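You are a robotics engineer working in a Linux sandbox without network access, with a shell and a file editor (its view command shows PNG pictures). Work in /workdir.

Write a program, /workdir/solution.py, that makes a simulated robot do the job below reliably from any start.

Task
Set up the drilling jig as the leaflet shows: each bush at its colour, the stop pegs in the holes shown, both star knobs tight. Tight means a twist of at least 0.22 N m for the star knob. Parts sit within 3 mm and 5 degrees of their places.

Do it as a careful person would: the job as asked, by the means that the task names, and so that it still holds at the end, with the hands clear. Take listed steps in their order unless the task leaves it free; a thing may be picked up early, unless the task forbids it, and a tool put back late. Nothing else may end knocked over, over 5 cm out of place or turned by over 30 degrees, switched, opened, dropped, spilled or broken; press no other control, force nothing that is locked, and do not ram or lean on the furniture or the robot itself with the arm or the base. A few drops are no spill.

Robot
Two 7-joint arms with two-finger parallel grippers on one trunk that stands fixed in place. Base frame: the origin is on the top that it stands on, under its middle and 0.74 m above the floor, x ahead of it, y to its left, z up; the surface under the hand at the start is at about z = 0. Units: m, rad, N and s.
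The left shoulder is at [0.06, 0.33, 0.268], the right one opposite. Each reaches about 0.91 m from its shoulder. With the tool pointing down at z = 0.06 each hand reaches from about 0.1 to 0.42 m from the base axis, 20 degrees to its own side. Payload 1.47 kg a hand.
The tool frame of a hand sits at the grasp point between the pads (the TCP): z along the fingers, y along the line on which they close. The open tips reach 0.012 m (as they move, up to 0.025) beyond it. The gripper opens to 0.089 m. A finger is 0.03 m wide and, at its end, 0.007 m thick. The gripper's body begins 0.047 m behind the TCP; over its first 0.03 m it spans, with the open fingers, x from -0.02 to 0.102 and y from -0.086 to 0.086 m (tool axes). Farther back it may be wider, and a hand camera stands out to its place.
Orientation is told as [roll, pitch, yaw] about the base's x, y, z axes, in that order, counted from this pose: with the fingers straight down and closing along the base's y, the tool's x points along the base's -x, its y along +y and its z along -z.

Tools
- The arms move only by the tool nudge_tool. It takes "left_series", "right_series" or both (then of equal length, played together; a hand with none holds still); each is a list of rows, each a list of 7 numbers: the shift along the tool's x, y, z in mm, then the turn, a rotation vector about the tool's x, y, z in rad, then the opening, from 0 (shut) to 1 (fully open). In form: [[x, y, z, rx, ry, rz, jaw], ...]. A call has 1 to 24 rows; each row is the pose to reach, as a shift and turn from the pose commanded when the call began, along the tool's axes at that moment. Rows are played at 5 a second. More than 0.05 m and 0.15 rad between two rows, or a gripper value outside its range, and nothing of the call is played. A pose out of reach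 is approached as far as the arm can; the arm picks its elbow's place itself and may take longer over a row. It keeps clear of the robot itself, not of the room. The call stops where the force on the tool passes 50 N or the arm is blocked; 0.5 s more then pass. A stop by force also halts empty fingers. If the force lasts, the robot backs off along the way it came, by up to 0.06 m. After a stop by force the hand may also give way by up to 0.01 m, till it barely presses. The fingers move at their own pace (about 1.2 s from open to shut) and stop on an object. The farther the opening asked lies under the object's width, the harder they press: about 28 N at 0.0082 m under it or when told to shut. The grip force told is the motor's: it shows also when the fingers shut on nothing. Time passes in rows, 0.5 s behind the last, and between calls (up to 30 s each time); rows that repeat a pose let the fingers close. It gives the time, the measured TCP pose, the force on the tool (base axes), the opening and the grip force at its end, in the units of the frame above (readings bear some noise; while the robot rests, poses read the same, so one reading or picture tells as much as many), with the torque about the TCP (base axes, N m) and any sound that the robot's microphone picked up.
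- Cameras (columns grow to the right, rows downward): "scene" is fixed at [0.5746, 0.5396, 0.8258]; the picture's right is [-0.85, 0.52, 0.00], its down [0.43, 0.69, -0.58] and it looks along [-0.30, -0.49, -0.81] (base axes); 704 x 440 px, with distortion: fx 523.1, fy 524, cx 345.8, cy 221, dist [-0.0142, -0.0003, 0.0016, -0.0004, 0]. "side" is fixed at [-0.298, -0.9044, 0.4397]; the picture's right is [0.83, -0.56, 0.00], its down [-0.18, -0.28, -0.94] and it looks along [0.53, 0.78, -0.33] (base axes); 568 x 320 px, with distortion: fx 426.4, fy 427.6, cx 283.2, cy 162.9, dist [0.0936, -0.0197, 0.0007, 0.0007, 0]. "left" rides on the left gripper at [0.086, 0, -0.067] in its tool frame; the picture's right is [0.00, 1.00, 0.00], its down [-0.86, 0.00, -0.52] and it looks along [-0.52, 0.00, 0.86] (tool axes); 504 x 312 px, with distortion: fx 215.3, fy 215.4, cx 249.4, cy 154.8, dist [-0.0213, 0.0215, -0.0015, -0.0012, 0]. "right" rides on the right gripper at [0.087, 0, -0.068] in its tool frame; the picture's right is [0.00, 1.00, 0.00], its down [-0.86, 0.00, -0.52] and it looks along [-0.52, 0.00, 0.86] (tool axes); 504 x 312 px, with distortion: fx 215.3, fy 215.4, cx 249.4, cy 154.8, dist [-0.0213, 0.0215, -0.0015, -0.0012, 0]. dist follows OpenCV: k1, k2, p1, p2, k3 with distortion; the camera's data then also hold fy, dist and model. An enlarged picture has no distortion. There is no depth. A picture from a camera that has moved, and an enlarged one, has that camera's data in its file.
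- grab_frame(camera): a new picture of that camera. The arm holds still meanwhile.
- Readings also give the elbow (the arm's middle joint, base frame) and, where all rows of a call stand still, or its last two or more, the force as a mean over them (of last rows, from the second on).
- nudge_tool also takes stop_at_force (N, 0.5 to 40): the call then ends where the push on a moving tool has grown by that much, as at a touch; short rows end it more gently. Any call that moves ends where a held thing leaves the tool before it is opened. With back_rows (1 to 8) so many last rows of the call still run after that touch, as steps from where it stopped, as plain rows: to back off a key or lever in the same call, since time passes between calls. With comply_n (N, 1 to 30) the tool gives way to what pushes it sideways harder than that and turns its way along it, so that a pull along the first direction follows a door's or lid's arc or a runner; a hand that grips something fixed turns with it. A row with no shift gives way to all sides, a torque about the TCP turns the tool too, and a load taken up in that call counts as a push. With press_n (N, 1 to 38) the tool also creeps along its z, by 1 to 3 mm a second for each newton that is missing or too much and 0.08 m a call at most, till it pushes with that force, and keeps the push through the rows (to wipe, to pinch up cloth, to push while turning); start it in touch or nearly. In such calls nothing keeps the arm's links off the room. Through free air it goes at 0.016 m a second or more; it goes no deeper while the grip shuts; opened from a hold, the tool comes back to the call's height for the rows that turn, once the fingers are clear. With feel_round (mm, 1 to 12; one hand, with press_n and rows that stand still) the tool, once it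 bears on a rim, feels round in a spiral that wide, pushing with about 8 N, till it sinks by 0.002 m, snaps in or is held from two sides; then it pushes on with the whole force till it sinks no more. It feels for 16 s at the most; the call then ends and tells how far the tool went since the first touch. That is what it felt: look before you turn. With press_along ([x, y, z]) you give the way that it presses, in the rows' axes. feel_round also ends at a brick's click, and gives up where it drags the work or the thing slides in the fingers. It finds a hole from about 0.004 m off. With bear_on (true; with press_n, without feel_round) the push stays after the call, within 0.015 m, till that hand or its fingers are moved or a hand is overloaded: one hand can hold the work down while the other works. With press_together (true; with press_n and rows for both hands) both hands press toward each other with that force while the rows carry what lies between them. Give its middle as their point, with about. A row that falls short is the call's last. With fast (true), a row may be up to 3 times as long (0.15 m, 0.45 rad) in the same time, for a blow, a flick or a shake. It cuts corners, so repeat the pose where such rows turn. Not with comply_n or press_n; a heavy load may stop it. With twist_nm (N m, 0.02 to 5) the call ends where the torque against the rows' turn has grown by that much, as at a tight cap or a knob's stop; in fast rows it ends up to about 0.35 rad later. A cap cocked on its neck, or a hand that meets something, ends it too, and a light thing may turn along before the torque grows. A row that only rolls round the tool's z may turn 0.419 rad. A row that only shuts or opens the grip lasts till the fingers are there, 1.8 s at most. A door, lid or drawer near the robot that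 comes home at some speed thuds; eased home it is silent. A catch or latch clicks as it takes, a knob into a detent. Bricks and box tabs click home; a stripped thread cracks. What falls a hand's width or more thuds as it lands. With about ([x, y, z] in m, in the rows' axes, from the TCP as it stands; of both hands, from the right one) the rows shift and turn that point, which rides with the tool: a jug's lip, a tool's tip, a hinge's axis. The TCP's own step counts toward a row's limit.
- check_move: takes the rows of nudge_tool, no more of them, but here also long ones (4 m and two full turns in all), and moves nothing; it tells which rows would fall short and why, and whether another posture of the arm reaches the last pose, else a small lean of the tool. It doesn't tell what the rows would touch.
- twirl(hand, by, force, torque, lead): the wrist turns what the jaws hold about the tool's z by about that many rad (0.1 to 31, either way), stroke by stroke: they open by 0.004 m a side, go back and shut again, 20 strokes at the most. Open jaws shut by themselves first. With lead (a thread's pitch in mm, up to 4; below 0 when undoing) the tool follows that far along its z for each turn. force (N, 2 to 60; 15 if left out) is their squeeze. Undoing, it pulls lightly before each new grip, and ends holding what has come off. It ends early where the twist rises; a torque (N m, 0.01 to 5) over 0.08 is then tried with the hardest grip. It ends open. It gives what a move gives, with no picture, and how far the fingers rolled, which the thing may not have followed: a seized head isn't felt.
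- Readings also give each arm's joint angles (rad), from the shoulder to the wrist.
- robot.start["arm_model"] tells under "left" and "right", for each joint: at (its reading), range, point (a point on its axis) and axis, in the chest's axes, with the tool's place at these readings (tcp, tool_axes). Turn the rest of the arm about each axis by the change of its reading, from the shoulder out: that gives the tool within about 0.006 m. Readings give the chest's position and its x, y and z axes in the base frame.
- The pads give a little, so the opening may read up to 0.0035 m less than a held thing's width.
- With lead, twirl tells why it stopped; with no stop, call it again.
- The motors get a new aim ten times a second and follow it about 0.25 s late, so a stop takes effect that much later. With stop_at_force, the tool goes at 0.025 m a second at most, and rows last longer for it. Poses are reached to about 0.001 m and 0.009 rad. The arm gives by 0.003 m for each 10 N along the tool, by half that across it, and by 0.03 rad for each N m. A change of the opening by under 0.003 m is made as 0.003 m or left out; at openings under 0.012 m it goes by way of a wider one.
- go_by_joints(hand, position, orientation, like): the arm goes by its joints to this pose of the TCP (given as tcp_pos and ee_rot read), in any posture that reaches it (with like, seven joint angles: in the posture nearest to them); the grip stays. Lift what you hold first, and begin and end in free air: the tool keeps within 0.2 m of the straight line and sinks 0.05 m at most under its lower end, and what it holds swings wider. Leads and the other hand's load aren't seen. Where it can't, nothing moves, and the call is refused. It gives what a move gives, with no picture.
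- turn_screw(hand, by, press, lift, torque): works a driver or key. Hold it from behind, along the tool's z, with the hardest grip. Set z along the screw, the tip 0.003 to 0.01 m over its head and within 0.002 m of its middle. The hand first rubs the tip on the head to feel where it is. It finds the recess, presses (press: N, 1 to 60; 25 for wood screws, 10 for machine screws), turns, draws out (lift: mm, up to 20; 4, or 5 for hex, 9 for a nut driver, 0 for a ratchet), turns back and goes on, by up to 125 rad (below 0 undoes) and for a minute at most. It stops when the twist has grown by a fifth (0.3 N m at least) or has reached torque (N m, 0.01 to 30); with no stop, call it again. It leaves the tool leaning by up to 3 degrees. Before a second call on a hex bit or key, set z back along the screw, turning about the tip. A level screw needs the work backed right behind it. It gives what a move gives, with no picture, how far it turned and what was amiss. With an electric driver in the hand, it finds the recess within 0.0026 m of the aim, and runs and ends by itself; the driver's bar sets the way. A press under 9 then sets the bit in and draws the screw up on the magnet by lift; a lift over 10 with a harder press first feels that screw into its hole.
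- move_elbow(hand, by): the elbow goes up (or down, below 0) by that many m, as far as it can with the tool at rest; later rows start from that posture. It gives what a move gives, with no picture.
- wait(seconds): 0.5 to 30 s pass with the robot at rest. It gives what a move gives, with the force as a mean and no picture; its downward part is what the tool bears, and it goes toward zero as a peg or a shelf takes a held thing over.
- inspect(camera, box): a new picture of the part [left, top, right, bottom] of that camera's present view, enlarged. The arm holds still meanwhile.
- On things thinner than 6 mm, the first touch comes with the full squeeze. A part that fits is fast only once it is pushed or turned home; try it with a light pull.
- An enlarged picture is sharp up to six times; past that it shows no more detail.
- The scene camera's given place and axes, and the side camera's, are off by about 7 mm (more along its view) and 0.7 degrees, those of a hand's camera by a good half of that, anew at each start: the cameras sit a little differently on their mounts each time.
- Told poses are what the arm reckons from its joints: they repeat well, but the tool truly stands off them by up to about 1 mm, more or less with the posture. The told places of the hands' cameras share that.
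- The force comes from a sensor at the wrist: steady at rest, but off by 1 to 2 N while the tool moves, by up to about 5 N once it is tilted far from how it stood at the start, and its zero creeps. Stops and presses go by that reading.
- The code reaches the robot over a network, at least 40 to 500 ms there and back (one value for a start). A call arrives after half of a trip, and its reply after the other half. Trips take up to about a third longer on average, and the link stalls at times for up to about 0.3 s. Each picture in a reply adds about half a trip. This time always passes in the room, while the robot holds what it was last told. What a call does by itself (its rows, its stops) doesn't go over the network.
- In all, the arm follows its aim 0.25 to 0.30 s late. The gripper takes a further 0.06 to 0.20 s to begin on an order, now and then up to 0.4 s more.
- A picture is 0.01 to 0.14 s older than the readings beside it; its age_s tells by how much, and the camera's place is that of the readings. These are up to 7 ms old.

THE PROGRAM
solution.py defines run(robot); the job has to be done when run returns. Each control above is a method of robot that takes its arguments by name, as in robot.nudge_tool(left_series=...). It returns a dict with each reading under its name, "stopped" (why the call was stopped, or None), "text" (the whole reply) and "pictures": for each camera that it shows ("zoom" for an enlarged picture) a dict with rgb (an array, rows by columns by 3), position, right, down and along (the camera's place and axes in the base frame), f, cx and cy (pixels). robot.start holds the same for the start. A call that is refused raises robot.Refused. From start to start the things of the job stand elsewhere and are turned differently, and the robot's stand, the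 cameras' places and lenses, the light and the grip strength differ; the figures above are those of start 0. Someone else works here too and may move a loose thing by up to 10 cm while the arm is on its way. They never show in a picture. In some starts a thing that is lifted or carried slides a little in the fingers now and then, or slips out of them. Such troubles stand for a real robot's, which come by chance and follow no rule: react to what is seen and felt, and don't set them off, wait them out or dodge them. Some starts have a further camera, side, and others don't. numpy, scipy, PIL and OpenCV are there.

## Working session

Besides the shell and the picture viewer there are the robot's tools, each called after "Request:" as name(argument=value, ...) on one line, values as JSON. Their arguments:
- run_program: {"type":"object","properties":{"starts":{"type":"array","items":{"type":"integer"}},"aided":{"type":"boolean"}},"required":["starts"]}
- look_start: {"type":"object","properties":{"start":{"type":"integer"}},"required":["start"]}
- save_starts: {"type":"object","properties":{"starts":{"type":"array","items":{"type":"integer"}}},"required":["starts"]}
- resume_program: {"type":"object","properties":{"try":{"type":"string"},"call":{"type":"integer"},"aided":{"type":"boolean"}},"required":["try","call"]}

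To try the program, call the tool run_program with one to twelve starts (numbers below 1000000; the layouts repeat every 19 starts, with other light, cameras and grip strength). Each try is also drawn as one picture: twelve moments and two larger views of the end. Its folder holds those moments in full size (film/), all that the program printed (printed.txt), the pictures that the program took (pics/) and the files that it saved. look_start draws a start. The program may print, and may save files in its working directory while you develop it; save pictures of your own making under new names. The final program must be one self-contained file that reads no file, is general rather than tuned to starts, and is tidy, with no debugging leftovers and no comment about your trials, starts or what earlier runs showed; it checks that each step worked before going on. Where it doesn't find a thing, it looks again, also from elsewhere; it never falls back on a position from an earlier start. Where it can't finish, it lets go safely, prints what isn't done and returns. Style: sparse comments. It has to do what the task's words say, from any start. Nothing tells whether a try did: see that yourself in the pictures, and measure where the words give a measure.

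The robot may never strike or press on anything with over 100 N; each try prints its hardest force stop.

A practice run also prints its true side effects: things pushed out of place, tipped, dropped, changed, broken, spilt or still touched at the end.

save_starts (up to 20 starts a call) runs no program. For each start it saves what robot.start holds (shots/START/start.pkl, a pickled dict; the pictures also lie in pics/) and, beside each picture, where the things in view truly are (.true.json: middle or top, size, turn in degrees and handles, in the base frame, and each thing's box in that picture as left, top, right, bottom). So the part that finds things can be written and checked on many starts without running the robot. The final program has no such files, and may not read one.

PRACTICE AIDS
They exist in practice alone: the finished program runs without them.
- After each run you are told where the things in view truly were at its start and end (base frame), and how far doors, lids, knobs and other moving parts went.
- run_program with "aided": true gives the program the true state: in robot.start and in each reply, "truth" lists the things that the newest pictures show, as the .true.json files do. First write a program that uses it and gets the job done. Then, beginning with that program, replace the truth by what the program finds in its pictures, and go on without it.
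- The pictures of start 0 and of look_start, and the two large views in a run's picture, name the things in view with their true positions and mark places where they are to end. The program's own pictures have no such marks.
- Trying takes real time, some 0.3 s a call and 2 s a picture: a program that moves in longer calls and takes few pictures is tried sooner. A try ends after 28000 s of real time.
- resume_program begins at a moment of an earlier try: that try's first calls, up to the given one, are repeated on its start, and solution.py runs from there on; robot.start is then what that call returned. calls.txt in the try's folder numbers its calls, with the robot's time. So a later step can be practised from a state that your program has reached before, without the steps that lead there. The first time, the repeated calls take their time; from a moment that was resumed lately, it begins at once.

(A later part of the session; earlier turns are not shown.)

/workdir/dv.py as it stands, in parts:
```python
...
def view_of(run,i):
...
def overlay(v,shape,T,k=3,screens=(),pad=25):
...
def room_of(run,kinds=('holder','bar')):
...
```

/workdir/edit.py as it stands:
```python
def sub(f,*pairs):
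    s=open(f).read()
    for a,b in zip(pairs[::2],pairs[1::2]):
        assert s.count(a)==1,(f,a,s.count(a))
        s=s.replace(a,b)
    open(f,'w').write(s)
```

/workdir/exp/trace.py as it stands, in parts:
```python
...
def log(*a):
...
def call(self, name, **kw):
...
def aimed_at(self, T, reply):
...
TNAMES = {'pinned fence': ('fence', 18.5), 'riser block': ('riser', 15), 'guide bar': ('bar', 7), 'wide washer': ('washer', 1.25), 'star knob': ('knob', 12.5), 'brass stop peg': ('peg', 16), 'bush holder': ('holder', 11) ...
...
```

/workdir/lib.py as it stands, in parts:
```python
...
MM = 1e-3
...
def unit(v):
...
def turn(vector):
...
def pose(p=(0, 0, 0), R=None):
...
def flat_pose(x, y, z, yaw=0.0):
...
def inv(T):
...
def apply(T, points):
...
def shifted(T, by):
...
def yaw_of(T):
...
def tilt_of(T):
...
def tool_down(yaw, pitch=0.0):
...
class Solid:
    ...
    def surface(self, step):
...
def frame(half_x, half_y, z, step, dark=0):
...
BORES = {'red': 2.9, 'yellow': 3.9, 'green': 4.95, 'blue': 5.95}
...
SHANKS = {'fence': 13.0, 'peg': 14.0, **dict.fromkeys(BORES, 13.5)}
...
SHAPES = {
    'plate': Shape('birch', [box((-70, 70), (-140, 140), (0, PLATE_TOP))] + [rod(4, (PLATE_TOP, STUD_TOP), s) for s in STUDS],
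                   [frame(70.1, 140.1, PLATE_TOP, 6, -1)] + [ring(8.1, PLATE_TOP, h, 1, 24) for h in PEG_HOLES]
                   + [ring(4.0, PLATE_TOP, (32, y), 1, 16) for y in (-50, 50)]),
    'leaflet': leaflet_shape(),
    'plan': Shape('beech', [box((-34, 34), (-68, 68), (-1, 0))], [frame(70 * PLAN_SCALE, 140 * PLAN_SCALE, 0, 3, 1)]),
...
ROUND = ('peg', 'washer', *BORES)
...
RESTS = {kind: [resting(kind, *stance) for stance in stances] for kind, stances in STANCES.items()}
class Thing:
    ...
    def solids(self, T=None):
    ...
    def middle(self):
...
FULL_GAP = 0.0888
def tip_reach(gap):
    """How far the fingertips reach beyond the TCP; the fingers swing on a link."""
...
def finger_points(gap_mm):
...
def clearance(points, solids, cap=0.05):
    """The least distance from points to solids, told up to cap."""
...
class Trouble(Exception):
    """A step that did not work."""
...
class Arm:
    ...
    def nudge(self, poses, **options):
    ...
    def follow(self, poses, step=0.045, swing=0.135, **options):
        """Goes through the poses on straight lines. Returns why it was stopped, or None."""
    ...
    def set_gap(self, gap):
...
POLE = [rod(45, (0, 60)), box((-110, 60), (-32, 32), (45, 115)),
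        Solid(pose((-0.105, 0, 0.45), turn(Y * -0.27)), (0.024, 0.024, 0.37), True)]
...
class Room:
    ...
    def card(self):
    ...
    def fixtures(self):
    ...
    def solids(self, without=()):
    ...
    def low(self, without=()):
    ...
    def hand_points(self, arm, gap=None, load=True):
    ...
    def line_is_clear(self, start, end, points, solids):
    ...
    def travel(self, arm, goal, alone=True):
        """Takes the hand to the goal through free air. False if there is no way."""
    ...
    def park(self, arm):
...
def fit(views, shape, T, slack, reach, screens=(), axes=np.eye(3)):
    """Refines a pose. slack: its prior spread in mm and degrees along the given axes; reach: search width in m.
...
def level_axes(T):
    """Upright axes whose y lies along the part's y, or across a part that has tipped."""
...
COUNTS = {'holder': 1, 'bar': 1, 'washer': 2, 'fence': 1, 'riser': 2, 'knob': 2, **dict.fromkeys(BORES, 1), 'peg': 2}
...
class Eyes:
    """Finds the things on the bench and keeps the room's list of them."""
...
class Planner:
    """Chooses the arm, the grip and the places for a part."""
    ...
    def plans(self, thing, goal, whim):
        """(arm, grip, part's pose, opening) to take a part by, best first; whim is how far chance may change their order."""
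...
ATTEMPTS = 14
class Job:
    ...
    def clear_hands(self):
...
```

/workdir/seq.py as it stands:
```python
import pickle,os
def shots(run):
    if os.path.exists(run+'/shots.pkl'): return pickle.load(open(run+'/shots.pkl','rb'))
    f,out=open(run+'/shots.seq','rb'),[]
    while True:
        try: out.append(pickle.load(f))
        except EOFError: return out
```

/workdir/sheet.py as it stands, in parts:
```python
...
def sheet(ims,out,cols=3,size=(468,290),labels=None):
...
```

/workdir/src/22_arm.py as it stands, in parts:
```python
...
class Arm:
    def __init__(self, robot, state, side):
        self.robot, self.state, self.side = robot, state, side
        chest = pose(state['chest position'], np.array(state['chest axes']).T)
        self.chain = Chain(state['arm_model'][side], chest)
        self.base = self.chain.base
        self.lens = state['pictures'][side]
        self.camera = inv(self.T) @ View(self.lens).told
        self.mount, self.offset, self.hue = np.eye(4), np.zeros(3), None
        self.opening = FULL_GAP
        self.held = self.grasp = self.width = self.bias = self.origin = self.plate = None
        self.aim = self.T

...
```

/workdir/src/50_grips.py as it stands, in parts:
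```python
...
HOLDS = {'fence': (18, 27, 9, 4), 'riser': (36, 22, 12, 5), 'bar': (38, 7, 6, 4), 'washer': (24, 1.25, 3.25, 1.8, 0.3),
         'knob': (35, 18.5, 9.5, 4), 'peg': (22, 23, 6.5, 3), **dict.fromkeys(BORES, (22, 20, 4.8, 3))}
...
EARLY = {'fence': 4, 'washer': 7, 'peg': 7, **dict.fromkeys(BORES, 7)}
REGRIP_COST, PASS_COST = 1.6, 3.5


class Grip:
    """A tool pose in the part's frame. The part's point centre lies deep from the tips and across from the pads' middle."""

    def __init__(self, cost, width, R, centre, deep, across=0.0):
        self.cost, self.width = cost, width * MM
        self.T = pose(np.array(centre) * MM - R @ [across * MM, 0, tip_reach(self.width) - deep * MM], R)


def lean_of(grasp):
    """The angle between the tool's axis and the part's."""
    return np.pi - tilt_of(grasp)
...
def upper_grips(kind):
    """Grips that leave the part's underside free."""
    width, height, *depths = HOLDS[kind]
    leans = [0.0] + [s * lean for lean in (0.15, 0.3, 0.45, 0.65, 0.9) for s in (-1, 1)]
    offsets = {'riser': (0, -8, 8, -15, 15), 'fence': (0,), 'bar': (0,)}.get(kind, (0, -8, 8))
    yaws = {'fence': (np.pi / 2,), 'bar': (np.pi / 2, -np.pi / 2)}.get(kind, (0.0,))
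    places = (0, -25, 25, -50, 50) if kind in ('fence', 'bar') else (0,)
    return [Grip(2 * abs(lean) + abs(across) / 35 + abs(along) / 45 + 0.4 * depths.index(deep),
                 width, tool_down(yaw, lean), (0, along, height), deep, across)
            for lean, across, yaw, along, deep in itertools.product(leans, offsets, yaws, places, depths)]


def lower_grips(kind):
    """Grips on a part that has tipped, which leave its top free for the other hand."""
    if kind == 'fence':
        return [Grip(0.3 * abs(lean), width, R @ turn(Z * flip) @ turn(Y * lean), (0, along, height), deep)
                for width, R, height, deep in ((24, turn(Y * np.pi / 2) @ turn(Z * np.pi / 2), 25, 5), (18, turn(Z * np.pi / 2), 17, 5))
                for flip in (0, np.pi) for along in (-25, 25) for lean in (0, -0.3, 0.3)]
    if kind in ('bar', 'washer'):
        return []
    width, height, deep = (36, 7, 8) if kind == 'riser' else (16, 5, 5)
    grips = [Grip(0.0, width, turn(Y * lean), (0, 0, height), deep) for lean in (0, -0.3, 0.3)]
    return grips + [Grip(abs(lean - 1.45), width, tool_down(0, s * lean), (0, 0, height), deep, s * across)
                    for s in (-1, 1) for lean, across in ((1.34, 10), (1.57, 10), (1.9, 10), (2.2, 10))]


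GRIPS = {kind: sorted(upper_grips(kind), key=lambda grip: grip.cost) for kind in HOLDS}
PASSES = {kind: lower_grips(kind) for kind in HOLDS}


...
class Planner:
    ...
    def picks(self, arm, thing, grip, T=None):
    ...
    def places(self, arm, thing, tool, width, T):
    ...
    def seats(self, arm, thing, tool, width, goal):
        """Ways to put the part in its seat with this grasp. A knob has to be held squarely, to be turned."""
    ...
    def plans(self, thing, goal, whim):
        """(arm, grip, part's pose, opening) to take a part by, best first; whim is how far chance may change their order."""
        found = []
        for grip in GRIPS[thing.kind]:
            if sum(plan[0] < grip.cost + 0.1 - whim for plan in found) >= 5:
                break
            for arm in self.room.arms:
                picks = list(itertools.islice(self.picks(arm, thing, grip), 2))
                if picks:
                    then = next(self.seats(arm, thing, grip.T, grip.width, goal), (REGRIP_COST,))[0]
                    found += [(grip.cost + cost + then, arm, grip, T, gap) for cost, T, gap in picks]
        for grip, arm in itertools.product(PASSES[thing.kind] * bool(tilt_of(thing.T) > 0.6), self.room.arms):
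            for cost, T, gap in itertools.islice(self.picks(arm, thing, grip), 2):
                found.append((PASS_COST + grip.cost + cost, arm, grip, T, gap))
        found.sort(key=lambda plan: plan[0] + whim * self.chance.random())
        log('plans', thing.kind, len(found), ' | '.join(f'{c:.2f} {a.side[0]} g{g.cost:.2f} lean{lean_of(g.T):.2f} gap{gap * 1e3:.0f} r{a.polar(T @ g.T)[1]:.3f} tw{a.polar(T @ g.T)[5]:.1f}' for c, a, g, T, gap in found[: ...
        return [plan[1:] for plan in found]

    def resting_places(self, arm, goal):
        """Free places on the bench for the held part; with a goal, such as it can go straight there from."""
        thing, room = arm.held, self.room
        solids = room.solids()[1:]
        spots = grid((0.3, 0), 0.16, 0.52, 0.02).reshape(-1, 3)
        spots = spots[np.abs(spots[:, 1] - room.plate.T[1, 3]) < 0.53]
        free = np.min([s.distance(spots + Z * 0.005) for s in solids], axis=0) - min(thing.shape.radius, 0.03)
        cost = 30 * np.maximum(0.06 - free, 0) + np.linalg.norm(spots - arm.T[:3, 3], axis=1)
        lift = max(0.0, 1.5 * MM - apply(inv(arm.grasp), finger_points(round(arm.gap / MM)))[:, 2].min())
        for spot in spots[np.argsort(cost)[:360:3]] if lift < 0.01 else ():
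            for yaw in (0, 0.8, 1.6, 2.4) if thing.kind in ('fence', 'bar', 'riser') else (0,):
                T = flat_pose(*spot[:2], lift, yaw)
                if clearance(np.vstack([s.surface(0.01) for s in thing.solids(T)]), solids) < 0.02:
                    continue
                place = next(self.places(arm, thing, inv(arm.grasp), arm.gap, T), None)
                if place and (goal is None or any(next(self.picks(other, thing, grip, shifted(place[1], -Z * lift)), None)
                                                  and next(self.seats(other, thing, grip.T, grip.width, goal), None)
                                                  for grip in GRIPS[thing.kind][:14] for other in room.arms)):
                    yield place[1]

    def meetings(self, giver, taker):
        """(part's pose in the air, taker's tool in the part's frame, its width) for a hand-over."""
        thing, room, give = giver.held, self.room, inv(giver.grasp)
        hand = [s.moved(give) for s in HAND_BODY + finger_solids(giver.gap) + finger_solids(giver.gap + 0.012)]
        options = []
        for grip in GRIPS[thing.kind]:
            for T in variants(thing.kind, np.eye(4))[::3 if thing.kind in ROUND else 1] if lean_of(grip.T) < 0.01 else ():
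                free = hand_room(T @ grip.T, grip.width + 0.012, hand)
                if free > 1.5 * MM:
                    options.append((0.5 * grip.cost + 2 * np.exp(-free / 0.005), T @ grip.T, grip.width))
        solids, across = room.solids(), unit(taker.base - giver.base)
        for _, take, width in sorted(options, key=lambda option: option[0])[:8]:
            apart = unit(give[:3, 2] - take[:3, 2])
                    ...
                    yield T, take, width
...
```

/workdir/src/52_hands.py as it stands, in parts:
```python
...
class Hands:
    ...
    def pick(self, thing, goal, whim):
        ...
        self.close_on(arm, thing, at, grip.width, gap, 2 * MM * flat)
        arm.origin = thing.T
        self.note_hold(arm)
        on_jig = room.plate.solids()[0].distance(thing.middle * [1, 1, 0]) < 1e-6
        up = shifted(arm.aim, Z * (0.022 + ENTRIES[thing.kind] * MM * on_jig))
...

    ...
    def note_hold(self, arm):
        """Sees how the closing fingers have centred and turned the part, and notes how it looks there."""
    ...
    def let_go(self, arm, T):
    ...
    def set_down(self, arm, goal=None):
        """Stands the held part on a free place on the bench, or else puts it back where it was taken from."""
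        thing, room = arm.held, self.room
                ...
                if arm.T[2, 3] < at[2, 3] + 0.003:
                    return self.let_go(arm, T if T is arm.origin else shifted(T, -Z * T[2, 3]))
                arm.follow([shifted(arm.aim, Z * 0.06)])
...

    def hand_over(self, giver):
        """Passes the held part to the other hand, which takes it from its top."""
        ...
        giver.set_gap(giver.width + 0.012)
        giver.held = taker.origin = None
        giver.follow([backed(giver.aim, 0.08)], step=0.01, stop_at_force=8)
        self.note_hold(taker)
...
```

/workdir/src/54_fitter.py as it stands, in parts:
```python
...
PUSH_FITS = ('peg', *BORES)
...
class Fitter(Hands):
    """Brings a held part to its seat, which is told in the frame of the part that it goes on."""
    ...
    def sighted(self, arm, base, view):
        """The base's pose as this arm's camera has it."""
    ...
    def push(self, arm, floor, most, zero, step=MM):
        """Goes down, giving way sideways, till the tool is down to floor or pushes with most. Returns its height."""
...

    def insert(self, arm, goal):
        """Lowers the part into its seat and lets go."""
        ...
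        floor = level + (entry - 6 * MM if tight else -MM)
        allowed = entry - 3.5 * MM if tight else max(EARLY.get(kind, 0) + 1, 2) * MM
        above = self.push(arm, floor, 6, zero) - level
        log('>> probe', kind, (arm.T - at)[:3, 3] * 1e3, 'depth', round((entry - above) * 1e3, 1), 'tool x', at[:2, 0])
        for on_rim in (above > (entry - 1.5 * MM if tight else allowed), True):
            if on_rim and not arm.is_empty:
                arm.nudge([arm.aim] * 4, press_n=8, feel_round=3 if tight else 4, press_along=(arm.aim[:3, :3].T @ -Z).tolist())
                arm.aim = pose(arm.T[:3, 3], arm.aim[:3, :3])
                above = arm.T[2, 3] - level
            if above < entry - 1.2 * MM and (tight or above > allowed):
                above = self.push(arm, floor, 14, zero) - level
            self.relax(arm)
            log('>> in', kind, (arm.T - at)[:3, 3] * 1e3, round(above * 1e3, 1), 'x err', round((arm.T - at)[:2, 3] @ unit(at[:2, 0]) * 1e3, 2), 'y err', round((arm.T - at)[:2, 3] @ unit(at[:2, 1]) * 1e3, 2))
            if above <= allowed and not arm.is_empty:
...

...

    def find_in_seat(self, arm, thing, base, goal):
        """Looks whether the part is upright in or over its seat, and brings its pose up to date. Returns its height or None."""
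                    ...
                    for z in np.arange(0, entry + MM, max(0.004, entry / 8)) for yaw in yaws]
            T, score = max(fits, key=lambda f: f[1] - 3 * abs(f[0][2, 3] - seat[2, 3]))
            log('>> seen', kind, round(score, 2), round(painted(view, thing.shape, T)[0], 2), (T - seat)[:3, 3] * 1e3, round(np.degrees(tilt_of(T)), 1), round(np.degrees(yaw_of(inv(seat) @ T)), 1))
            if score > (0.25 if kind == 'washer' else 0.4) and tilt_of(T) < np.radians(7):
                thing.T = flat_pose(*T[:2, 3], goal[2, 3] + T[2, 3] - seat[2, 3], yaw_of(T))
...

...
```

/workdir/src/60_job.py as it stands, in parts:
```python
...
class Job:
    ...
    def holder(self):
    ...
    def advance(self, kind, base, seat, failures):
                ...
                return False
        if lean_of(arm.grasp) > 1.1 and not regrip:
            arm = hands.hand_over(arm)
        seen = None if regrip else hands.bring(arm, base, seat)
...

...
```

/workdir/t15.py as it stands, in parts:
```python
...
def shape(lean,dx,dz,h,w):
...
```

```bash
cd /workdir; cat > ed.py <<'EOF'
from edit import sub
sub('src/50_grips.py',
'''REGRIP_COST, PASS_COST = 1.6, 3.5
''','''REGRIP_COST, PASS_COST, SHIFT_COST = 1.6, 3.5, 5.5
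ROLLS = (-0.13, 0.13, -0.26, 0.26)
''',
'''    """A tool pose in the part's frame. The part's point centre lies deep from the tips and across from the pads' middle."""

    def __init__(self, cost, width, R, centre, deep, across=0.0):
        self.cost, self.width = cost, width * MM
        self.T = pose(np.array(centre) * MM - R @ [across * MM, 0, tip_reach(self.width) - deep * MM], R)
''','''    """A tool pose in the part's frame. The part's point centre lies deep from the tips and across from the pads' middle.

    With roll the pads come down askew to the part's faces, and turn it square as they close."""

    def __init__(self, cost, width, R, centre, deep, across=0.0, roll=0.0):
        self.cost, self.width = cost + 6 * abs(roll), width * MM
        self.T, self.squared = (pose(np.array(centre) * MM - r @ [across * MM, 0, tip_reach(self.width) - deep * MM], r)
                                for r in (R @ turn(X * roll), R))
''',
'''    return [Grip(2 * abs(lean) + abs(across) / 35 + abs(along) / 45 + 0.4 * depths.index(deep),
                 width, tool_down(yaw, lean), (0, along, height), deep, across)
            for lean, across, yaw, along, deep in itertools.product(leans, offsets, yaws, places, depths)]
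''','''    slants = [(lean, 0.0) for lean in leans] + [(0.0, roll) for roll in ROLLS if kind == 'fence']
    return [Grip(2 * abs(lean) + abs(across) / 35 + abs(along) / 45 + 0.4 * depths.index(deep),
                 width, tool_down(yaw, lean), (0, along, height), deep, across, roll)
            for (lean, roll), across, yaw, along, deep in itertools.product(slants, offsets, yaws, places, depths)]
''',
'''        return [Grip(0.3 * abs(lean), width, R @ turn(Z * flip) @ turn(Y * lean), (0, along, height), deep)
                for width, R, height, deep in ((24, turn(Y * np.pi / 2) @ turn(Z * np.pi / 2), 25, 5), (18, turn(Z * np.pi / 2), 17, 5))
                for flip in (0, np.pi) for along in (-25, 25) for lean in (0, -0.3, 0.3)]
''','''        return [Grip(0.3 * abs(lean) + abs(along) / 60, width, R @ turn(Z * flip) @ turn(Y * lean), (0, along, height), 5, roll=roll)
                for width, R, height in ((24, turn(Y * np.pi / 2) @ turn(Z * np.pi / 2), 25), (18, turn(Z * np.pi / 2), 17))
                for flip in (0, np.pi) for along in (-25, 25, -55, 55) for lean in (0, -0.3, 0.3) for roll in (0, *ROLLS)]
''',
'''    width, height, deep = (36, 7, 8) if kind == 'riser' else (16, 5, 5)
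''','''    width, height, deep = {'riser': (36, 7, 8), 'knob': (18.5, 5, 5)}.get(kind, (16, 5, 5))
''',
'''GRIPS = {kind: sorted(upper_grips(kind), key=lambda grip: grip.cost) for kind in HOLDS}
PASSES = {kind: lower_grips(kind) for kind in HOLDS}
''','''def end_grips(kind):
    """Grips from end to end on a short part that lies against something, to carry it into the open."""
    if kind in ('fence', 'bar', 'washer'):
        return []
    length = SHAPES[kind].hull[:, 2].max() / MM
    return [Grip(abs(across) / 20, length, turn(Z * lean) @ turn(X * np.pi / 2) @ turn(Y * np.pi / 2) @ turn(Z * flip),
                 (0, 0, length / 2), 5, across)
            for lean in ((0,) if kind in ROUND else (0, -0.3, 0.3, 0.52)) for flip in (0, np.pi) for across in (0, -7, 7, -11, 11)]


GRIPS = {kind: sorted(upper_grips(kind), key=lambda grip: grip.cost) for kind in HOLDS}
PASSES = {kind: lower_grips(kind) for kind in HOLDS}
SHIFTS = {kind: end_grips(kind) for kind in HOLDS}
''',
'''self.seats(arm, thing, grip.T, grip.width, goal), (REGRIP_COST,))[0]''','''self.seats(arm, thing, grip.squared, grip.width, goal), (REGRIP_COST,))[0]''',
'''        for grip, arm in itertools.product(PASSES[thing.kind] * bool(tilt_of(thing.T) > 0.6), self.room.arms):
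            for cost, T, gap in itertools.islice(self.picks(arm, thing, grip), 2):
                found.append((PASS_COST + grip.cost + cost, arm, grip, T, gap))
''','''        for extra, grips in ((PASS_COST, PASSES), (SHIFT_COST, SHIFTS)) if tilt_of(thing.T) > 0.6 else ():
            for grip, arm in itertools.product(grips[thing.kind], self.room.arms):
                found += [(extra + grip.cost + cost, arm, grip, T, gap)
                          for cost, T, gap in itertools.islice(self.picks(arm, thing, grip), 2)]
''',
'''        """Free places on the bench for the held part; with a goal, such as it can go straight there from."""
        thing, room = arm.held, self.room
''','''        """Free places on the bench for the held part, upright or as it lay; with a goal, such as it can go on there from."""
        thing, room = arm.held, self.room
        tilt = tilt_of(arm.origin) if lean_of(arm.grasp) > 1.1 else 0.0
        rests = min(RESTS[thing.kind][::-1], key=lambda poses: abs(tilt_of(poses[0]) - tilt))
''',
'''        lift = max(0.0, 1.5 * MM - apply(inv(arm.grasp), finger_points(round(arm.gap / MM)))[:, 2].min())
        for spot in spots[np.argsort(cost)[:360:3]] if lift < 0.01 else ():
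            for yaw in (0, 0.8, 1.6, 2.4) if thing.kind in ('fence', 'bar', 'riser') else (0,):
                T = flat_pose(*spot[:2], lift, yaw)
                if clearance(np.vstack([s.surface(0.01) for s in thing.solids(T)]), solids) < 0.02:
                    continue
                place = next(self.places(arm, thing, inv(arm.grasp), arm.gap, T), None)
                if place and (goal is None or any(next(self.picks(other, thing, grip, shifted(place[1], -Z * lift)), None)
                                                  and next(self.seats(other, thing, grip.T, grip.width, goal), None)
                                                  for grip in GRIPS[thing.kind][:14] for other in room.arms)):
                    yield place[1]
''','''        tips = apply(inv(arm.grasp), finger_points(round(arm.gap / MM)))
        lift = 0.0 if tilt else max(0.0, 1.5 * MM - tips[:, 2].min())

        def leads_on(T, other):
            if tilt:
                return any(next(self.picks(other, thing, grip, T), None) for grip in PASSES[thing.kind] if grip.cost < 0.5)
            return any(next(self.picks(other, thing, grip, T), None) and next(self.seats(other, thing, grip.T, grip.width, goal), None)
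                       for grip in GRIPS[thing.kind][:14])

        for spot, rest in itertools.product(spots[np.argsort(cost)[:360:3]] if lift < 0.01 else (), rests[::len(rests) // 6 + 1]):
            T = shifted(rest, spot + Z * lift)
            if clearance(np.vstack([s.surface(0.01) for s in thing.solids(T)]), solids) > 0.02:
                place = next(self.places(arm, thing, inv(arm.grasp), arm.gap, T), None)
                if place and (goal is None or any(leads_on(shifted(place[1], -Z * lift), other) for other in room.arms)):
                    yield place[1]
''',
'''if lean_of(grip.T) < 0.01 else ():''','''if lean_of(grip.T) < 0.01 else ():''')
sub('src/52_hands.py',
'''        arm.origin = thing.T
        self.note_hold(arm)
''','''        arm.origin, arm.grasp = thing.T, inv(grip.squared) @ grip.T @ arm.grasp
        thing.T = arm.T @ arm.grasp
        self.note_hold(arm)
''',
'''shifted(T, -Z * T[2, 3]))''','''shifted(T, -Z * apply(T, thing.shape.hull)[:, 2].min()))''',
'''        """Stands the held part on a free place on the bench''','''        """Sets the held part on a free place on the bench''',
'''    def hand_over(self, giver):''','''    def lower_and_let_go(self, arm):
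        arm.follow([shifted(arm.aim, -Z * arm.aim[2, 3])], step=0.01, stop_at_force=3)
        self.let_go(arm, arm.T @ arm.grasp)

    def hand_over(self, giver):''')
sub('src/54_fitter.py',
'''    def insert(self, arm, goal):''','''    def unload(self, arm, zero):
        """Eases off by the force, for when the robot has moved the commanded pose by itself."""
        for _ in range(5):
            if np.linalg.norm(arm.force - zero) > 2:
                arm.nudge([shifted(arm.aim, 0.45 * MM * (arm.force - zero))] * 2)
        arm.aim = pose(arm.T[:3, 3], arm.aim[:3, :3])

    def insert(self, arm, goal):''',
'''        allowed = entry - 3.5 * MM if tight else max(EARLY.get(kind, 0) + 1, 2) * MM
''','''        allowed = entry - 1.5 * MM if tight else max(EARLY.get(kind, 0) + 1, 2) * MM
''',
'''        for on_rim in (above > (entry - 1.5 * MM if tight else allowed), True):
            if on_rim and not arm.is_empty:
''','''        for on_rim in (above > allowed, True):
            if on_rim and not arm.is_empty:
''',
'''                arm.aim = pose(arm.T[:3, 3], arm.aim[:3, :3])
                above = arm.T[2, 3] - level
            if above < entry - 1.2 * MM and (tight or above > allowed):
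                above = self.push(arm, floor, 14, zero) - level
''','''                above = arm.T[2, 3] - level
                self.unload(arm, zero)
            if above < entry - 1.2 * MM and (tight or above > allowed):
                above = self.push(arm, floor, 22 if tight else 14, zero) - level
''',
'''            T, score = max(fits, key=lambda f: f[1] - 3 * abs(f[0][2, 3] - seat[2, 3]))
''','''            if kind in PUSH_FITS and max(score for _, score in fits) < 0.55:
                fits += self.cocked(view, thing, seat)
            T, score = max(fits, key=lambda f: f[1] - 3 * abs(f[0][2, 3] - seat[2, 3]))
''',
'''tilt_of(T) < np.radians(7):''','''tilt_of(T) < np.radians(16 if kind in PUSH_FITS else 7):''',
'''    def find_in_seat(self''','''    def cocked(self, view, thing, seat):
        """Fits of a bush or peg that sticks askew in the mouth of its hole."""
        mouth = Z * SHANKS[thing.kind] * MM
        starts = [seat @ pose(mouth, turn(0.15 * np.array([np.cos(a), np.sin(a), 0]))) @ pose(-Z * depth)
                  for a in np.arange(6) * np.pi / 3 for depth in (0.003, 0.007)]
        fits = [fit([view], thing.shape, T, (1.5, 1.5, 3, 6, 6, 0), 3 * MM, self.room.low([thing])) for T in starts]
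        return [(T, 0.9 * score) for T, score in fits if np.hypot(*apply(inv(T) @ seat, mouth)[:2]) < 2.5 * MM]

    def find_in_seat(self''')
sub('src/60_job.py',
'''        if lean_of(arm.grasp) > 1.1 and not regrip:
''','''        regrip |= kind != 'fence' and abs(arm.grasp[1, 2]) > 0.7
        if lean_of(arm.grasp) > 1.1 and not regrip:
''',
'''        for arm in self.room.arms:
            if arm.held:
                self.hands.set_down(arm)
            self.room.park(arm)
''','''        arm = self.holder()
        if arm:
            try:
                self.hands.set_down(arm)
            except Trouble:
                if arm.held:
                    self.hands.lower_and_let_go(arm)
        for arm in self.room.arms:
            self.room.park(arm)
''')
EOF
python3 ed.py; ./mk exp/trace.py; cat > t34.py <<'EOF'
from dv import *
run='021_start141'
room,E=room_of(run,('holder',)); F=Fitter(room,E)
bar=Thing('bar',room.plate.T@pose((.01,0,.048))); bar.fitted=True; room.things.append(bar)
th=Thing('blue',np.eye(4)); ims=[]
for i in (113,114,115):
    v=view_of(run,i); seat=F.sighted(room.arms[0],bar,v)@pose((0,-.054,.0005))
    fs=F.cocked(v,th,seat); T,s=max(fs,key=lambda f:f[1]); print(i,len(fs),s,(T-seat)[:3,3]*1e3,np.degrees(tilt_of(T)),[(t['centre'],t['tilt']) for t in v.truth if 'blue' in t['name']]); ims.append(overlay(v,th.shape,T,4))
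sheet(ims,'tmp/a.png',3,(420,420))
EOF
python3 t34.py
```

```text
2158 solution.py
113 12 0.647055063783084 [-0.65 -0.28  7.38] 7.772543077999047 [([0.314, 0.047, 0.069], 10)]
114 12 0.7309921196433103 [ 0.03 -0.14  8.16] 9.256507380427431 [([0.314, 0.047, 0.069], 10)]
115 12 0.7688149745972808 [-0.18 -0.8   7.98] 9.576383897130093 [([0.314, 0.047, 0.069], 10)]
```

View /workdir/tmp/a.png

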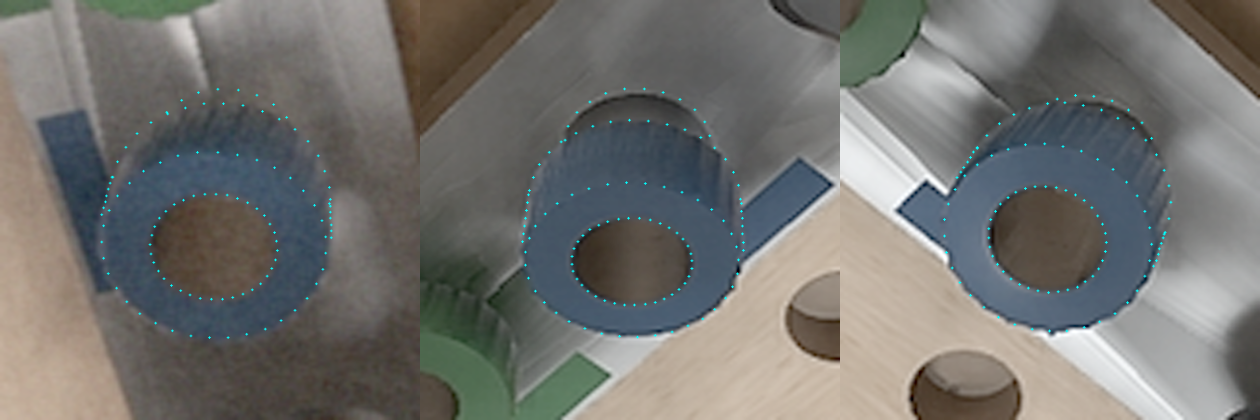

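```bash
cd /workdir; cat > t35.py <<'EOF'
from dv import *
import time,collections
G={'fence':(32,0,5),'riser':(10,100,18),'bar':(10,0,48),'washer':(10,100,62),'knob':(10,100,64.5),'peg':(-42,80,4),**dict.fromkeys(BORES,(10,54,48.5))}
rng=np.random.default_rng(int(sys.argv[1])); stat=collections.defaultdict(lambda:[0,0,0.]); t00=time.time()
runs=['021_start%d'%s for s in (133,136,139,140,141,142,143,145,147,150)]
cases=[('peg',2),('peg',1),('blue',2),('blue',1),('blue',0),('knob',0),('knob',1),('knob',2),('riser',0),('riser',1),('washer',1),('fence',0),('fence',1)]
while time.time()-t00<float(sys.argv[2]):
  run=rng.choice(runs); room,E=room_of(run,None); P=Planner(room)
  for kind,st in cases:
    sol=room.solids()[1:]
    while True:
        T=flat_pose(rng.uniform(.1,.6),room.plate.T[1,3]+rng.uniform(-.4,.4),0,rng.uniform(0,6.3))@RESTS[kind][st][0]
        th=Thing(kind,T); pts=np.vstack([s.surface(0.004) for s in th.solids()]); c=clearance(pts,sol)
        if 0<c<0.004 and (T[0,3]<room.leaflet[0,3]+0.02 or abs(T[1,3]-room.leaflet[1,3])>0.21) and min(np.linalg.norm(T[:2,3]-a.base[:2]) for a in room.arms)>0.11: break
    room.things.append(th); goal=room.plate.T@pose(np.array(G[kind])*MM); t=time.time(); pp=P.plans(th,goal,0); dt=time.time()-t
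    s=stat[kind,st]; s[0]+=1; s[1]+=not pp; s[2]=max(s[2],dt)
    if not pp:
        near=[('leaflet',room.card()),('pole',POLE),('base',room.bases),('fix',room.fixtures())]+[(t.kind,t.solids()) for t in room.things[:-1]]
        print('none',run[-3:],kind,st,(th.middle*1e3).round(),round(np.degrees(yaw_of(level_axes(T)))),[(n,round(clearance(pts,x)*1e3)) for n,x in near if clearance(pts,x)<0.025],flush=True)
    room.things.pop()
for k,s in stat.items(): print(k,s[0],'none',s[1],'tmax %.1f'%s[2])
EOF
(python3 t35.py 1 300 > tmp/o1 & python3 t35.py 2 300 > tmp/o2; wait); cat tmp/o1 tmp/o2 | grep none.1 | grep -v tmax | sort -k3,4 | head -70; grep tmax tmp/o1
```

```text
none 142 blue 0 [595. 351.  20.] 71 [('leaflet', 2)]
none 147 blue 0 [ 578. -213.   20.] 55 [('fence', 0)]
none 136 blue 1 [172. -15.   6.] -49 [('knob', 1)]
none 136 blue 1 [374. 415.   6.] -114 [('fix', 3), ('bar', 0)]
none 139 blue 1 [ 586. -110.    6.] -156 [('leaflet', 2)]
none 142 blue 1 [234. 450.   6.] -132 [('fix', 1), ('bar', 12)]
none 143 blue 1 [206. 230.   6.] -155 [('riser', 2)]
none 145 blue 1 [329. 335.   6.] 1 [('fix', 7), ('bar', 2)]
none 150 blue 1 [108. 157.   6.] -7 [('riser', 3)]
none 139 blue 2 [159. 505.  12.] 79 [('fix', 2), ('washer', 14)]
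none 139 blue 2 [540. 344.  12.] 41 [('leaflet', 2)]
none 142 blue 2 [ 263. -225.   12.] -74 [('holder', 2), ('peg', 5)]
none 142 blue 2 [345. 240.  12.] -20 [('plate', 0), ('bar', 4)]
none 143 blue 2 [480. -88.  12.] -132 [('holder', 1), ('blue', 1)]
none 143 blue 2 [529. -13.  12.] -130 [('leaflet', 0)]
none 147 blue 2 [564. 278.  12.] 5 [('leaflet', 2)]
none 150 blue 2 [492. 190.  12.] 105 [('leaflet', 11), ('riser', 0)]
none 136 fence 1 [182. 340.   9.] -123 [('base', 1), ('fix', 11)]
none 141 fence 1 [468. -27.   9.] 14 [('leaflet', 2), ('fence', 23)]
none 142 fence 1 [196. 359.   9.] -159 [('fix', 3), ('washer', 16), ('washer', 13)]
none 141 knob 0 [ 446. -169.   18.] 9 [('holder', 4), ('fence', 8)]
none 145 knob 0 [ 232. -146.   18.] 40 [('green', 6), ('blue', 1), ('peg', 10)]
none 133 knob 1 [ 214. -397.    7.] 66 [('peg', 3)]
none 136 knob 1 [428. 358.   7.] -78 [('fix', 1), ('bar', 3)]
none 139 knob 1 [ 487. -243.    7.] -151 [('holder', 1)]
none 140 knob 1 [218.  78.   7.] -124 [('blue', 1)]
none 142 knob 1 [318. 400.   7.] 167 [('fix', 4), ('bar', 6)]
none 142 knob 1 [420. 362.   7.] -128 [('leaflet', 3)]
none 150 knob 1 [ 222. -223.    7.] 107 [('peg', 2)]
none 136 knob 2 [169. -47.  18.] 95 [('knob', 3)]
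none 136 knob 2 [428. 230.  18.] -121 [('fix', 13), ('plate', 20), ('bar', 3)]
none 139 knob 2 [356. 359.  18.] -155 [('fix', 2), ('bar', 3)]
none 139 knob 2 [442. 408.  18.] 48 [('fix', 5), ('bar', 2), ('riser', 3)]
none 140 knob 2 [ 262. -120.   18.] 43 [('knob', 3), ('knob', 9), ('green', 8)]
none 142 knob 2 [ 479. -189.   18.] 37 [('green', 4), ('blue', 8)]
none 142 knob 2 [ 532. -103.   18.] 97 [('leaflet', 3)]
none 143 knob 2 [150. 157.  18.] 2 [('riser', 1)]
none 145 knob 2 [139. 182.  18.] 72 [('riser', 4)]
none 133 peg 1 [110. 206.   9.] 175 [('riser', 2)]
none 133 peg 1 [372. 308.   9.] -175 [('fix', 8), ('bar', 3)]
none 136 peg 1 [356. 254.   9.] 64 [('fix', 1), ('bar', 3)]
none 139 peg 1 [367. -92.   9.] 12 [('holder', 0), ('red', 7)]
none 139 peg 1 [576. 338.   9.] -121 [('leaflet', 0)]
none 141 peg 1 [480. 376.   9.] -72 [('leaflet', 2)]
none 142 peg 1 [265. 327.   9.] 64 [('fix', 8), ('bar', 3)]
none 142 peg 1 [560. -97.   9.] 82 [('leaflet', 3)]
none 143 peg 1 [ 151. -174.    9.] -102 [('fence', 1)]
none 145 peg 1 [327. 331.   9.] -47 [('fix', 10), ('bar', 3)]
none 150 peg 1 [ 552. -126.    9.] 82 [('leaflet', 3)]
none 133 peg 2 [ 438. -273.   11.] -155 [('leaflet', 16), ('holder', 1)]
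none 136 peg 2 [ 585. -231.   11.] 174 [('leaflet', 1)]
none 136 peg 2 [269. -42.  11.] -108 [('plate', 2)]
none 136 peg 2 [445. -71.  11.] -49 [('plate', 1)]
none 136 peg 2 [496. -88.  11.] -123 [('leaflet', 1)]
none 139 peg 2 [579. 341.  11.] 0 [('leaflet', 2)]
none 140 peg 2 [392. 474.  11.] -8 [('fix', 9), ('bar', 3), ('washer', 25)]
none 140 peg 2 [560. 327.  11.] 156 [('leaflet', 1)]
none 141 peg 2 [416. 286.  11.] -105 [('leaflet', 1)]
none 142 peg 2 [588. 357.  11.] -61 [('leaflet', 3)]
none 147 peg 2 [352. 400.  11.] -89 [('fix', 0), ('bar', 1)]
none 147 peg 2 [444. 312.  11.] -42 [('fix', 6), ('bar', 3)]
none 133 riser 1 [ 392. -143.   18.] 173 [('plate', 2), ('holder', 4)]
none 140 riser 1 [266. 287.  18.] -176 [('plate', 2)]
none 142 riser 1 [256. 299.  18.] -156 [('fix', 3), ('bar', 6)]
none 150 riser 1 [449. 215.  18.] -75 [('plate', 3), ('riser', 7)]
none 139 washer 1 [586. 341.   1.] -82 [('leaflet', 1)]
none 140 washer 1 [406. -14.   1.] -75 [('plate', 13), ('holder', 7), ('yellow', 1)]
none 143 washer 1 [504.  -7.   1.] -173 [('leaflet', 3)]
none 145 washer 1 [346. 253.   1.] 43 [('fix', 9), ('plate', 1), ('bar', 18)]
none 147 washer 1 [365. 360.   1.] 51 [('fix', 4), ('bar', 18)]
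('peg', 2) 13 none 4 tmax 4.0
('peg', 1) 13 none 7 tmax 3.2
('blue', 2) 13 none 4 tmax 2.0
('blue', 1) 13 none 4 tmax 2.2
('blue', 0) 13 none 0 tmax 18.5
('knob', 0) 13 none 2 tmax 7.7
('knob', 1) 13 none 5 tmax 0.7
('knob', 2) 13 none 3 tmax 0.8
('riser', 0) 13 none 0 tmax 5.2
('riser', 1) 13 none 1 tmax 2.3
('washer', 1) 13 none 1 tmax 2.0
('fence', 0) 13 none 0 tmax 2.3
('fence', 1) 13 none 3 tmax 1.4
```

```bash
cd /workdir; cat > ed.py <<'EOF'
from edit import sub
sub('src/50_grips.py',
'''    grips = [Grip(0.0, width, turn(Y * lean), (0, 0, height), deep) for lean in (0, -0.3, 0.3)]
''','''    grips = [Grip(abs(lean) + abs(across) / 20, width, turn(Y * lean), (0, 0, height), deep, across)
             for lean in (0, -0.3, 0.3, -0.6, 0.6) for across in (0, -8, 8, -12, 12)]
''',
'''def end_grips(kind):
    """Grips from end to end on a short part that lies against something, to carry it into the open."""
    if kind in ('fence', 'bar', 'washer'):
        return []
    length = SHAPES[kind].hull[:, 2].max() / MM
    return [Grip(abs(across) / 20, length, turn(Z * lean) @ turn(X * np.pi / 2) @ turn(Y * np.pi / 2) @ turn(Z * flip),
                 (0, 0, length / 2), 5, across)
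            for lean in ((0,) if kind in ROUND else (0, -0.3, 0.3, 0.52)) for flip in (0, np.pi) for across in (0, -7, 7, -11, 11)]
''','''def shifting_grips(kind):
    """Grips on a short part that has tipped and lies against something, only to carry it into the open."""
    if kind in ('fence', 'bar', 'washer'):
        return []
    (width, height, *_), length = HOLDS[kind], SHAPES[kind].hull[:, 2].max() / MM
    end_to_end = turn(X * np.pi / 2) @ turn(Y * np.pi / 2)
    grips = [Grip(abs(across) / 20, length, turn(Z * lean) @ end_to_end @ turn(Z * flip), (0, 0, length / 2), 5, across)
             for lean in ((0,) if kind in ROUND else (0, -0.3, 0.3, 0.52)) for flip in (0, np.pi) for across in (0, -7, 7, -11, 11)]
    return grips + [Grip(abs(across) / 20, width, tool_down(0, side * lean), (0, 0, height), 4, across)
                    for side in (-1, 1) for lean in (1.25, 1.57, 1.9, 2.2, 2.8) for across in (0, -8, 8, -13, 13)]
''',
'''SHIFTS = {kind: end_grips(kind) for kind in HOLDS}''','''SHIFTS = {kind: shifting_grips(kind) for kind in HOLDS}''',
'''            for grip, arm in itertools.product(grips[thing.kind], self.room.arms):
''','''            for grip, arm in itertools.product(grips[thing.kind] * (len(found) < 6 or whim > 0.7), self.room.arms):
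''')
sub('src/52_hands.py',
'''        arm.origin, arm.grasp = thing.T, inv(grip.squared) @ grip.T @ arm.grasp
''','''        arm.origin, arm.grip, arm.grasp = thing.T, grip, inv(grip.squared) @ grip.T @ arm.grasp
''','''        giver.held = taker.origin = None
''','''        giver.held = taker.origin = taker.grip = None
''')
sub('src/22_arm.py','self.held = self.grasp = self.width','self.held = self.grip = self.grasp = self.width')
sub('src/60_job.py',
'''        regrip |= kind != 'fence' and abs(arm.grasp[1, 2]) > 0.7
''','''        regrip |= arm.grip in SHIFTS[kind]
''')
EOF
python3 ed.py; ./mk exp/trace.py; (python3 t35.py 1 300 > tmp/o1 & python3 t35.py 2 300 > tmp/o2; wait); cat tmp/o1 tmp/o2 | grep none.1 | grep -v tmax | sort -k3,4 | head -70; grep tmax tmp/o1
```

```text
2161 solution.py
none 147 blue 0 [ 578. -213.   20.] 55 [('fence', 0)]
none 136 blue 1 [374. 415.   6.] -114 [('fix', 3), ('bar', 0)]
none 139 blue 2 [540. 344.  12.] 41 [('leaflet', 2)]
none 143 blue 2 [529. -13.  12.] -130 [('leaflet', 0)]
none 147 blue 2 [564. 278.  12.] 5 [('leaflet', 2)]
none 150 blue 2 [492. 190.  12.] 105 [('leaflet', 11), ('riser', 0)]
none 136 fence 1 [182. 340.   9.] -123 [('base', 1), ('fix', 11)]
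none 141 fence 1 [468. -27.   9.] 14 [('leaflet', 2), ('fence', 23)]
none 142 fence 1 [196. 359.   9.] -159 [('fix', 3), ('washer', 16), ('washer', 13)]
none 141 knob 0 [ 446. -169.   18.] 9 [('holder', 4), ('fence', 8)]
none 145 knob 0 [ 232. -146.   18.] 40 [('green', 6), ('blue', 1), ('peg', 10)]
none 136 knob 2 [428. 230.  18.] -121 [('fix', 13), ('plate', 20), ('bar', 3)]
none 139 knob 2 [442. 408.  18.] 48 [('fix', 5), ('bar', 2), ('riser', 3)]
none 140 knob 2 [ 262. -120.   18.] 43 [('knob', 3), ('knob', 9), ('green', 8)]
none 142 knob 2 [ 532. -103.   18.] 97 [('leaflet', 3)]
none 143 knob 2 [150. 157.  18.] 2 [('riser', 1)]
none 145 knob 2 [139. 182.  18.] 72 [('riser', 4)]
none 136 peg 2 [269. -42.  11.] -108 [('plate', 2)]
none 136 peg 2 [496. -88.  11.] -123 [('leaflet', 1)]
none 139 peg 2 [579. 341.  11.] 0 [('leaflet', 2)]
none 140 peg 2 [392. 474.  11.] -8 [('fix', 9), ('bar', 3), ('washer', 25)]
none 141 peg 2 [416. 286.  11.] -105 [('leaflet', 1)]
none 147 peg 2 [352. 400.  11.] -89 [('fix', 0), ('bar', 1)]
none 150 riser 1 [449. 215.  18.] -75 [('plate', 3), ('riser', 7)]
none 140 washer 1 [406. -14.   1.] -75 [('plate', 13), ('holder', 7), ('yellow', 1)]
none 143 washer 1 [504.  -7.   1.] -173 [('leaflet', 3)]
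none 145 washer 1 [346. 253.   1.] 43 [('fix', 9), ('plate', 1), ('bar', 18)]
('peg', 2) 10 none 2 tmax 2.8
('peg', 1) 10 none 0 tmax 11.2
('blue', 2) 10 none 2 tmax 2.1
('blue', 1) 10 none 1 tmax 12.0
('blue', 0) 10 none 0 tmax 21.2
('knob', 0) 10 none 2 tmax 6.2
('knob', 1) 10 none 0 tmax 3.6
('knob', 2) 10 none 2 tmax 0.9
('riser', 0) 10 none 0 tmax 5.5
('riser', 1) 10 none 0 tmax 3.0
('washer', 1) 10 none 0 tmax 1.8
('fence', 0) 10 none 0 tmax 2.3
('fence', 1) 10 none 3 tmax 0.8
```

```bash
cd /workdir; cat > exp/drop.py <<'EOF'
_bring = Fitter.bring; DROPPED = set(); RNG = []
def bring(self, arm, base, seat):
    room, thing = self.room, arm.held
    if not RNG: RNG.append(np.random.default_rng(int(room.arms[0].lens['rgb'].sum())))
    rng = RNG[0]; key = (thing.kind, tuple(seat[:3, 3]))
    if key not in DROPPED:
        DROPPED.add(key)
        if rng.random() < (0.3 if thing.kind in BORES else 0.5):
            way = ((base.T @ seat)[:3, 3] - arm.T[:3, 3]) * [1, 1, 0]
            for _ in range(5):
                T = shifted(arm.aim, way * rng.uniform(0, 1) - unit(way) * 0.05); T[2, 3] = rng.uniform(0.14, 0.18)
                if room.travel(arm, T) and room.line_is_clear(T, shifted(T, unit(way) * 0.1), room.hand_points(arm), room.solids()):
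                    poses = [shifted(arm.aim, unit(way) * d) for d in (0.03, 0.07, 0.1)]
                    rows = arm.rows(poses); k = arm.side + '_series'
                    for r in rows[k]: r[6] = min(1.0, (arm.width + 0.02) / FULL_GAP)
                    arm.aimed_at(poses[-1], arm.call('nudge_tool', **rows)); arm.opening = 0.0; arm.set_gap(0.0)
                    log('DROPPED', thing.kind, 'from', T[:3, 3] * 1e3, unit(way))
                    raise Trouble('dropped for practice')
    return _bring(self, arm, base, seat)
Fitter.bring = bring
def screw_down(self, arm, goal):
    arm.held.tight = True; arm.width = 0.04
    self.let_go(arm, pose(goal[:3, 3] + Z * 0.008, turn(Z * yaw_of(arm.T @ arm.grasp))))
Fitter.screw_down = screw_down
_settle = Fitter.settle
Fitter.settle = lambda self, arm, thing, base, goal: True if thing.kind == 'knob' and thing.tight else _settle(self, arm, thing, base, goal)
_do = Job.do; ATTEMPTS = 9
def do(self, kind, base_kind, place):
    try:
        _do(self, kind, base_kind, place); log('RESULT ok', kind)
    except Trouble as t:
        log('RESULT FAILED', kind, t)
        if kind in ('riser', 'bar'): raise
        self.clear_hands()
        if isinstance(t, Missing): COUNTS[kind] -= 1
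        elif self.at_hand in self.room.things: self.at_hand.fitted = True
Job.do = do
_note = Eyes.note
def note(self, thing):
    _note(self, thing)
    tr = [(np.round(np.array(t['centre']) * 1e3).tolist(), t['tilt']) for t in SHOTS[-1]['truth'] or [] if TNAMES.get(t['name'], (0,))[0] == thing.kind]
    log('      truth', tr)
Eyes.note = note
EOF
./mk exp/trace.py exp/drop.py
```

```text
2206 solution.py
```

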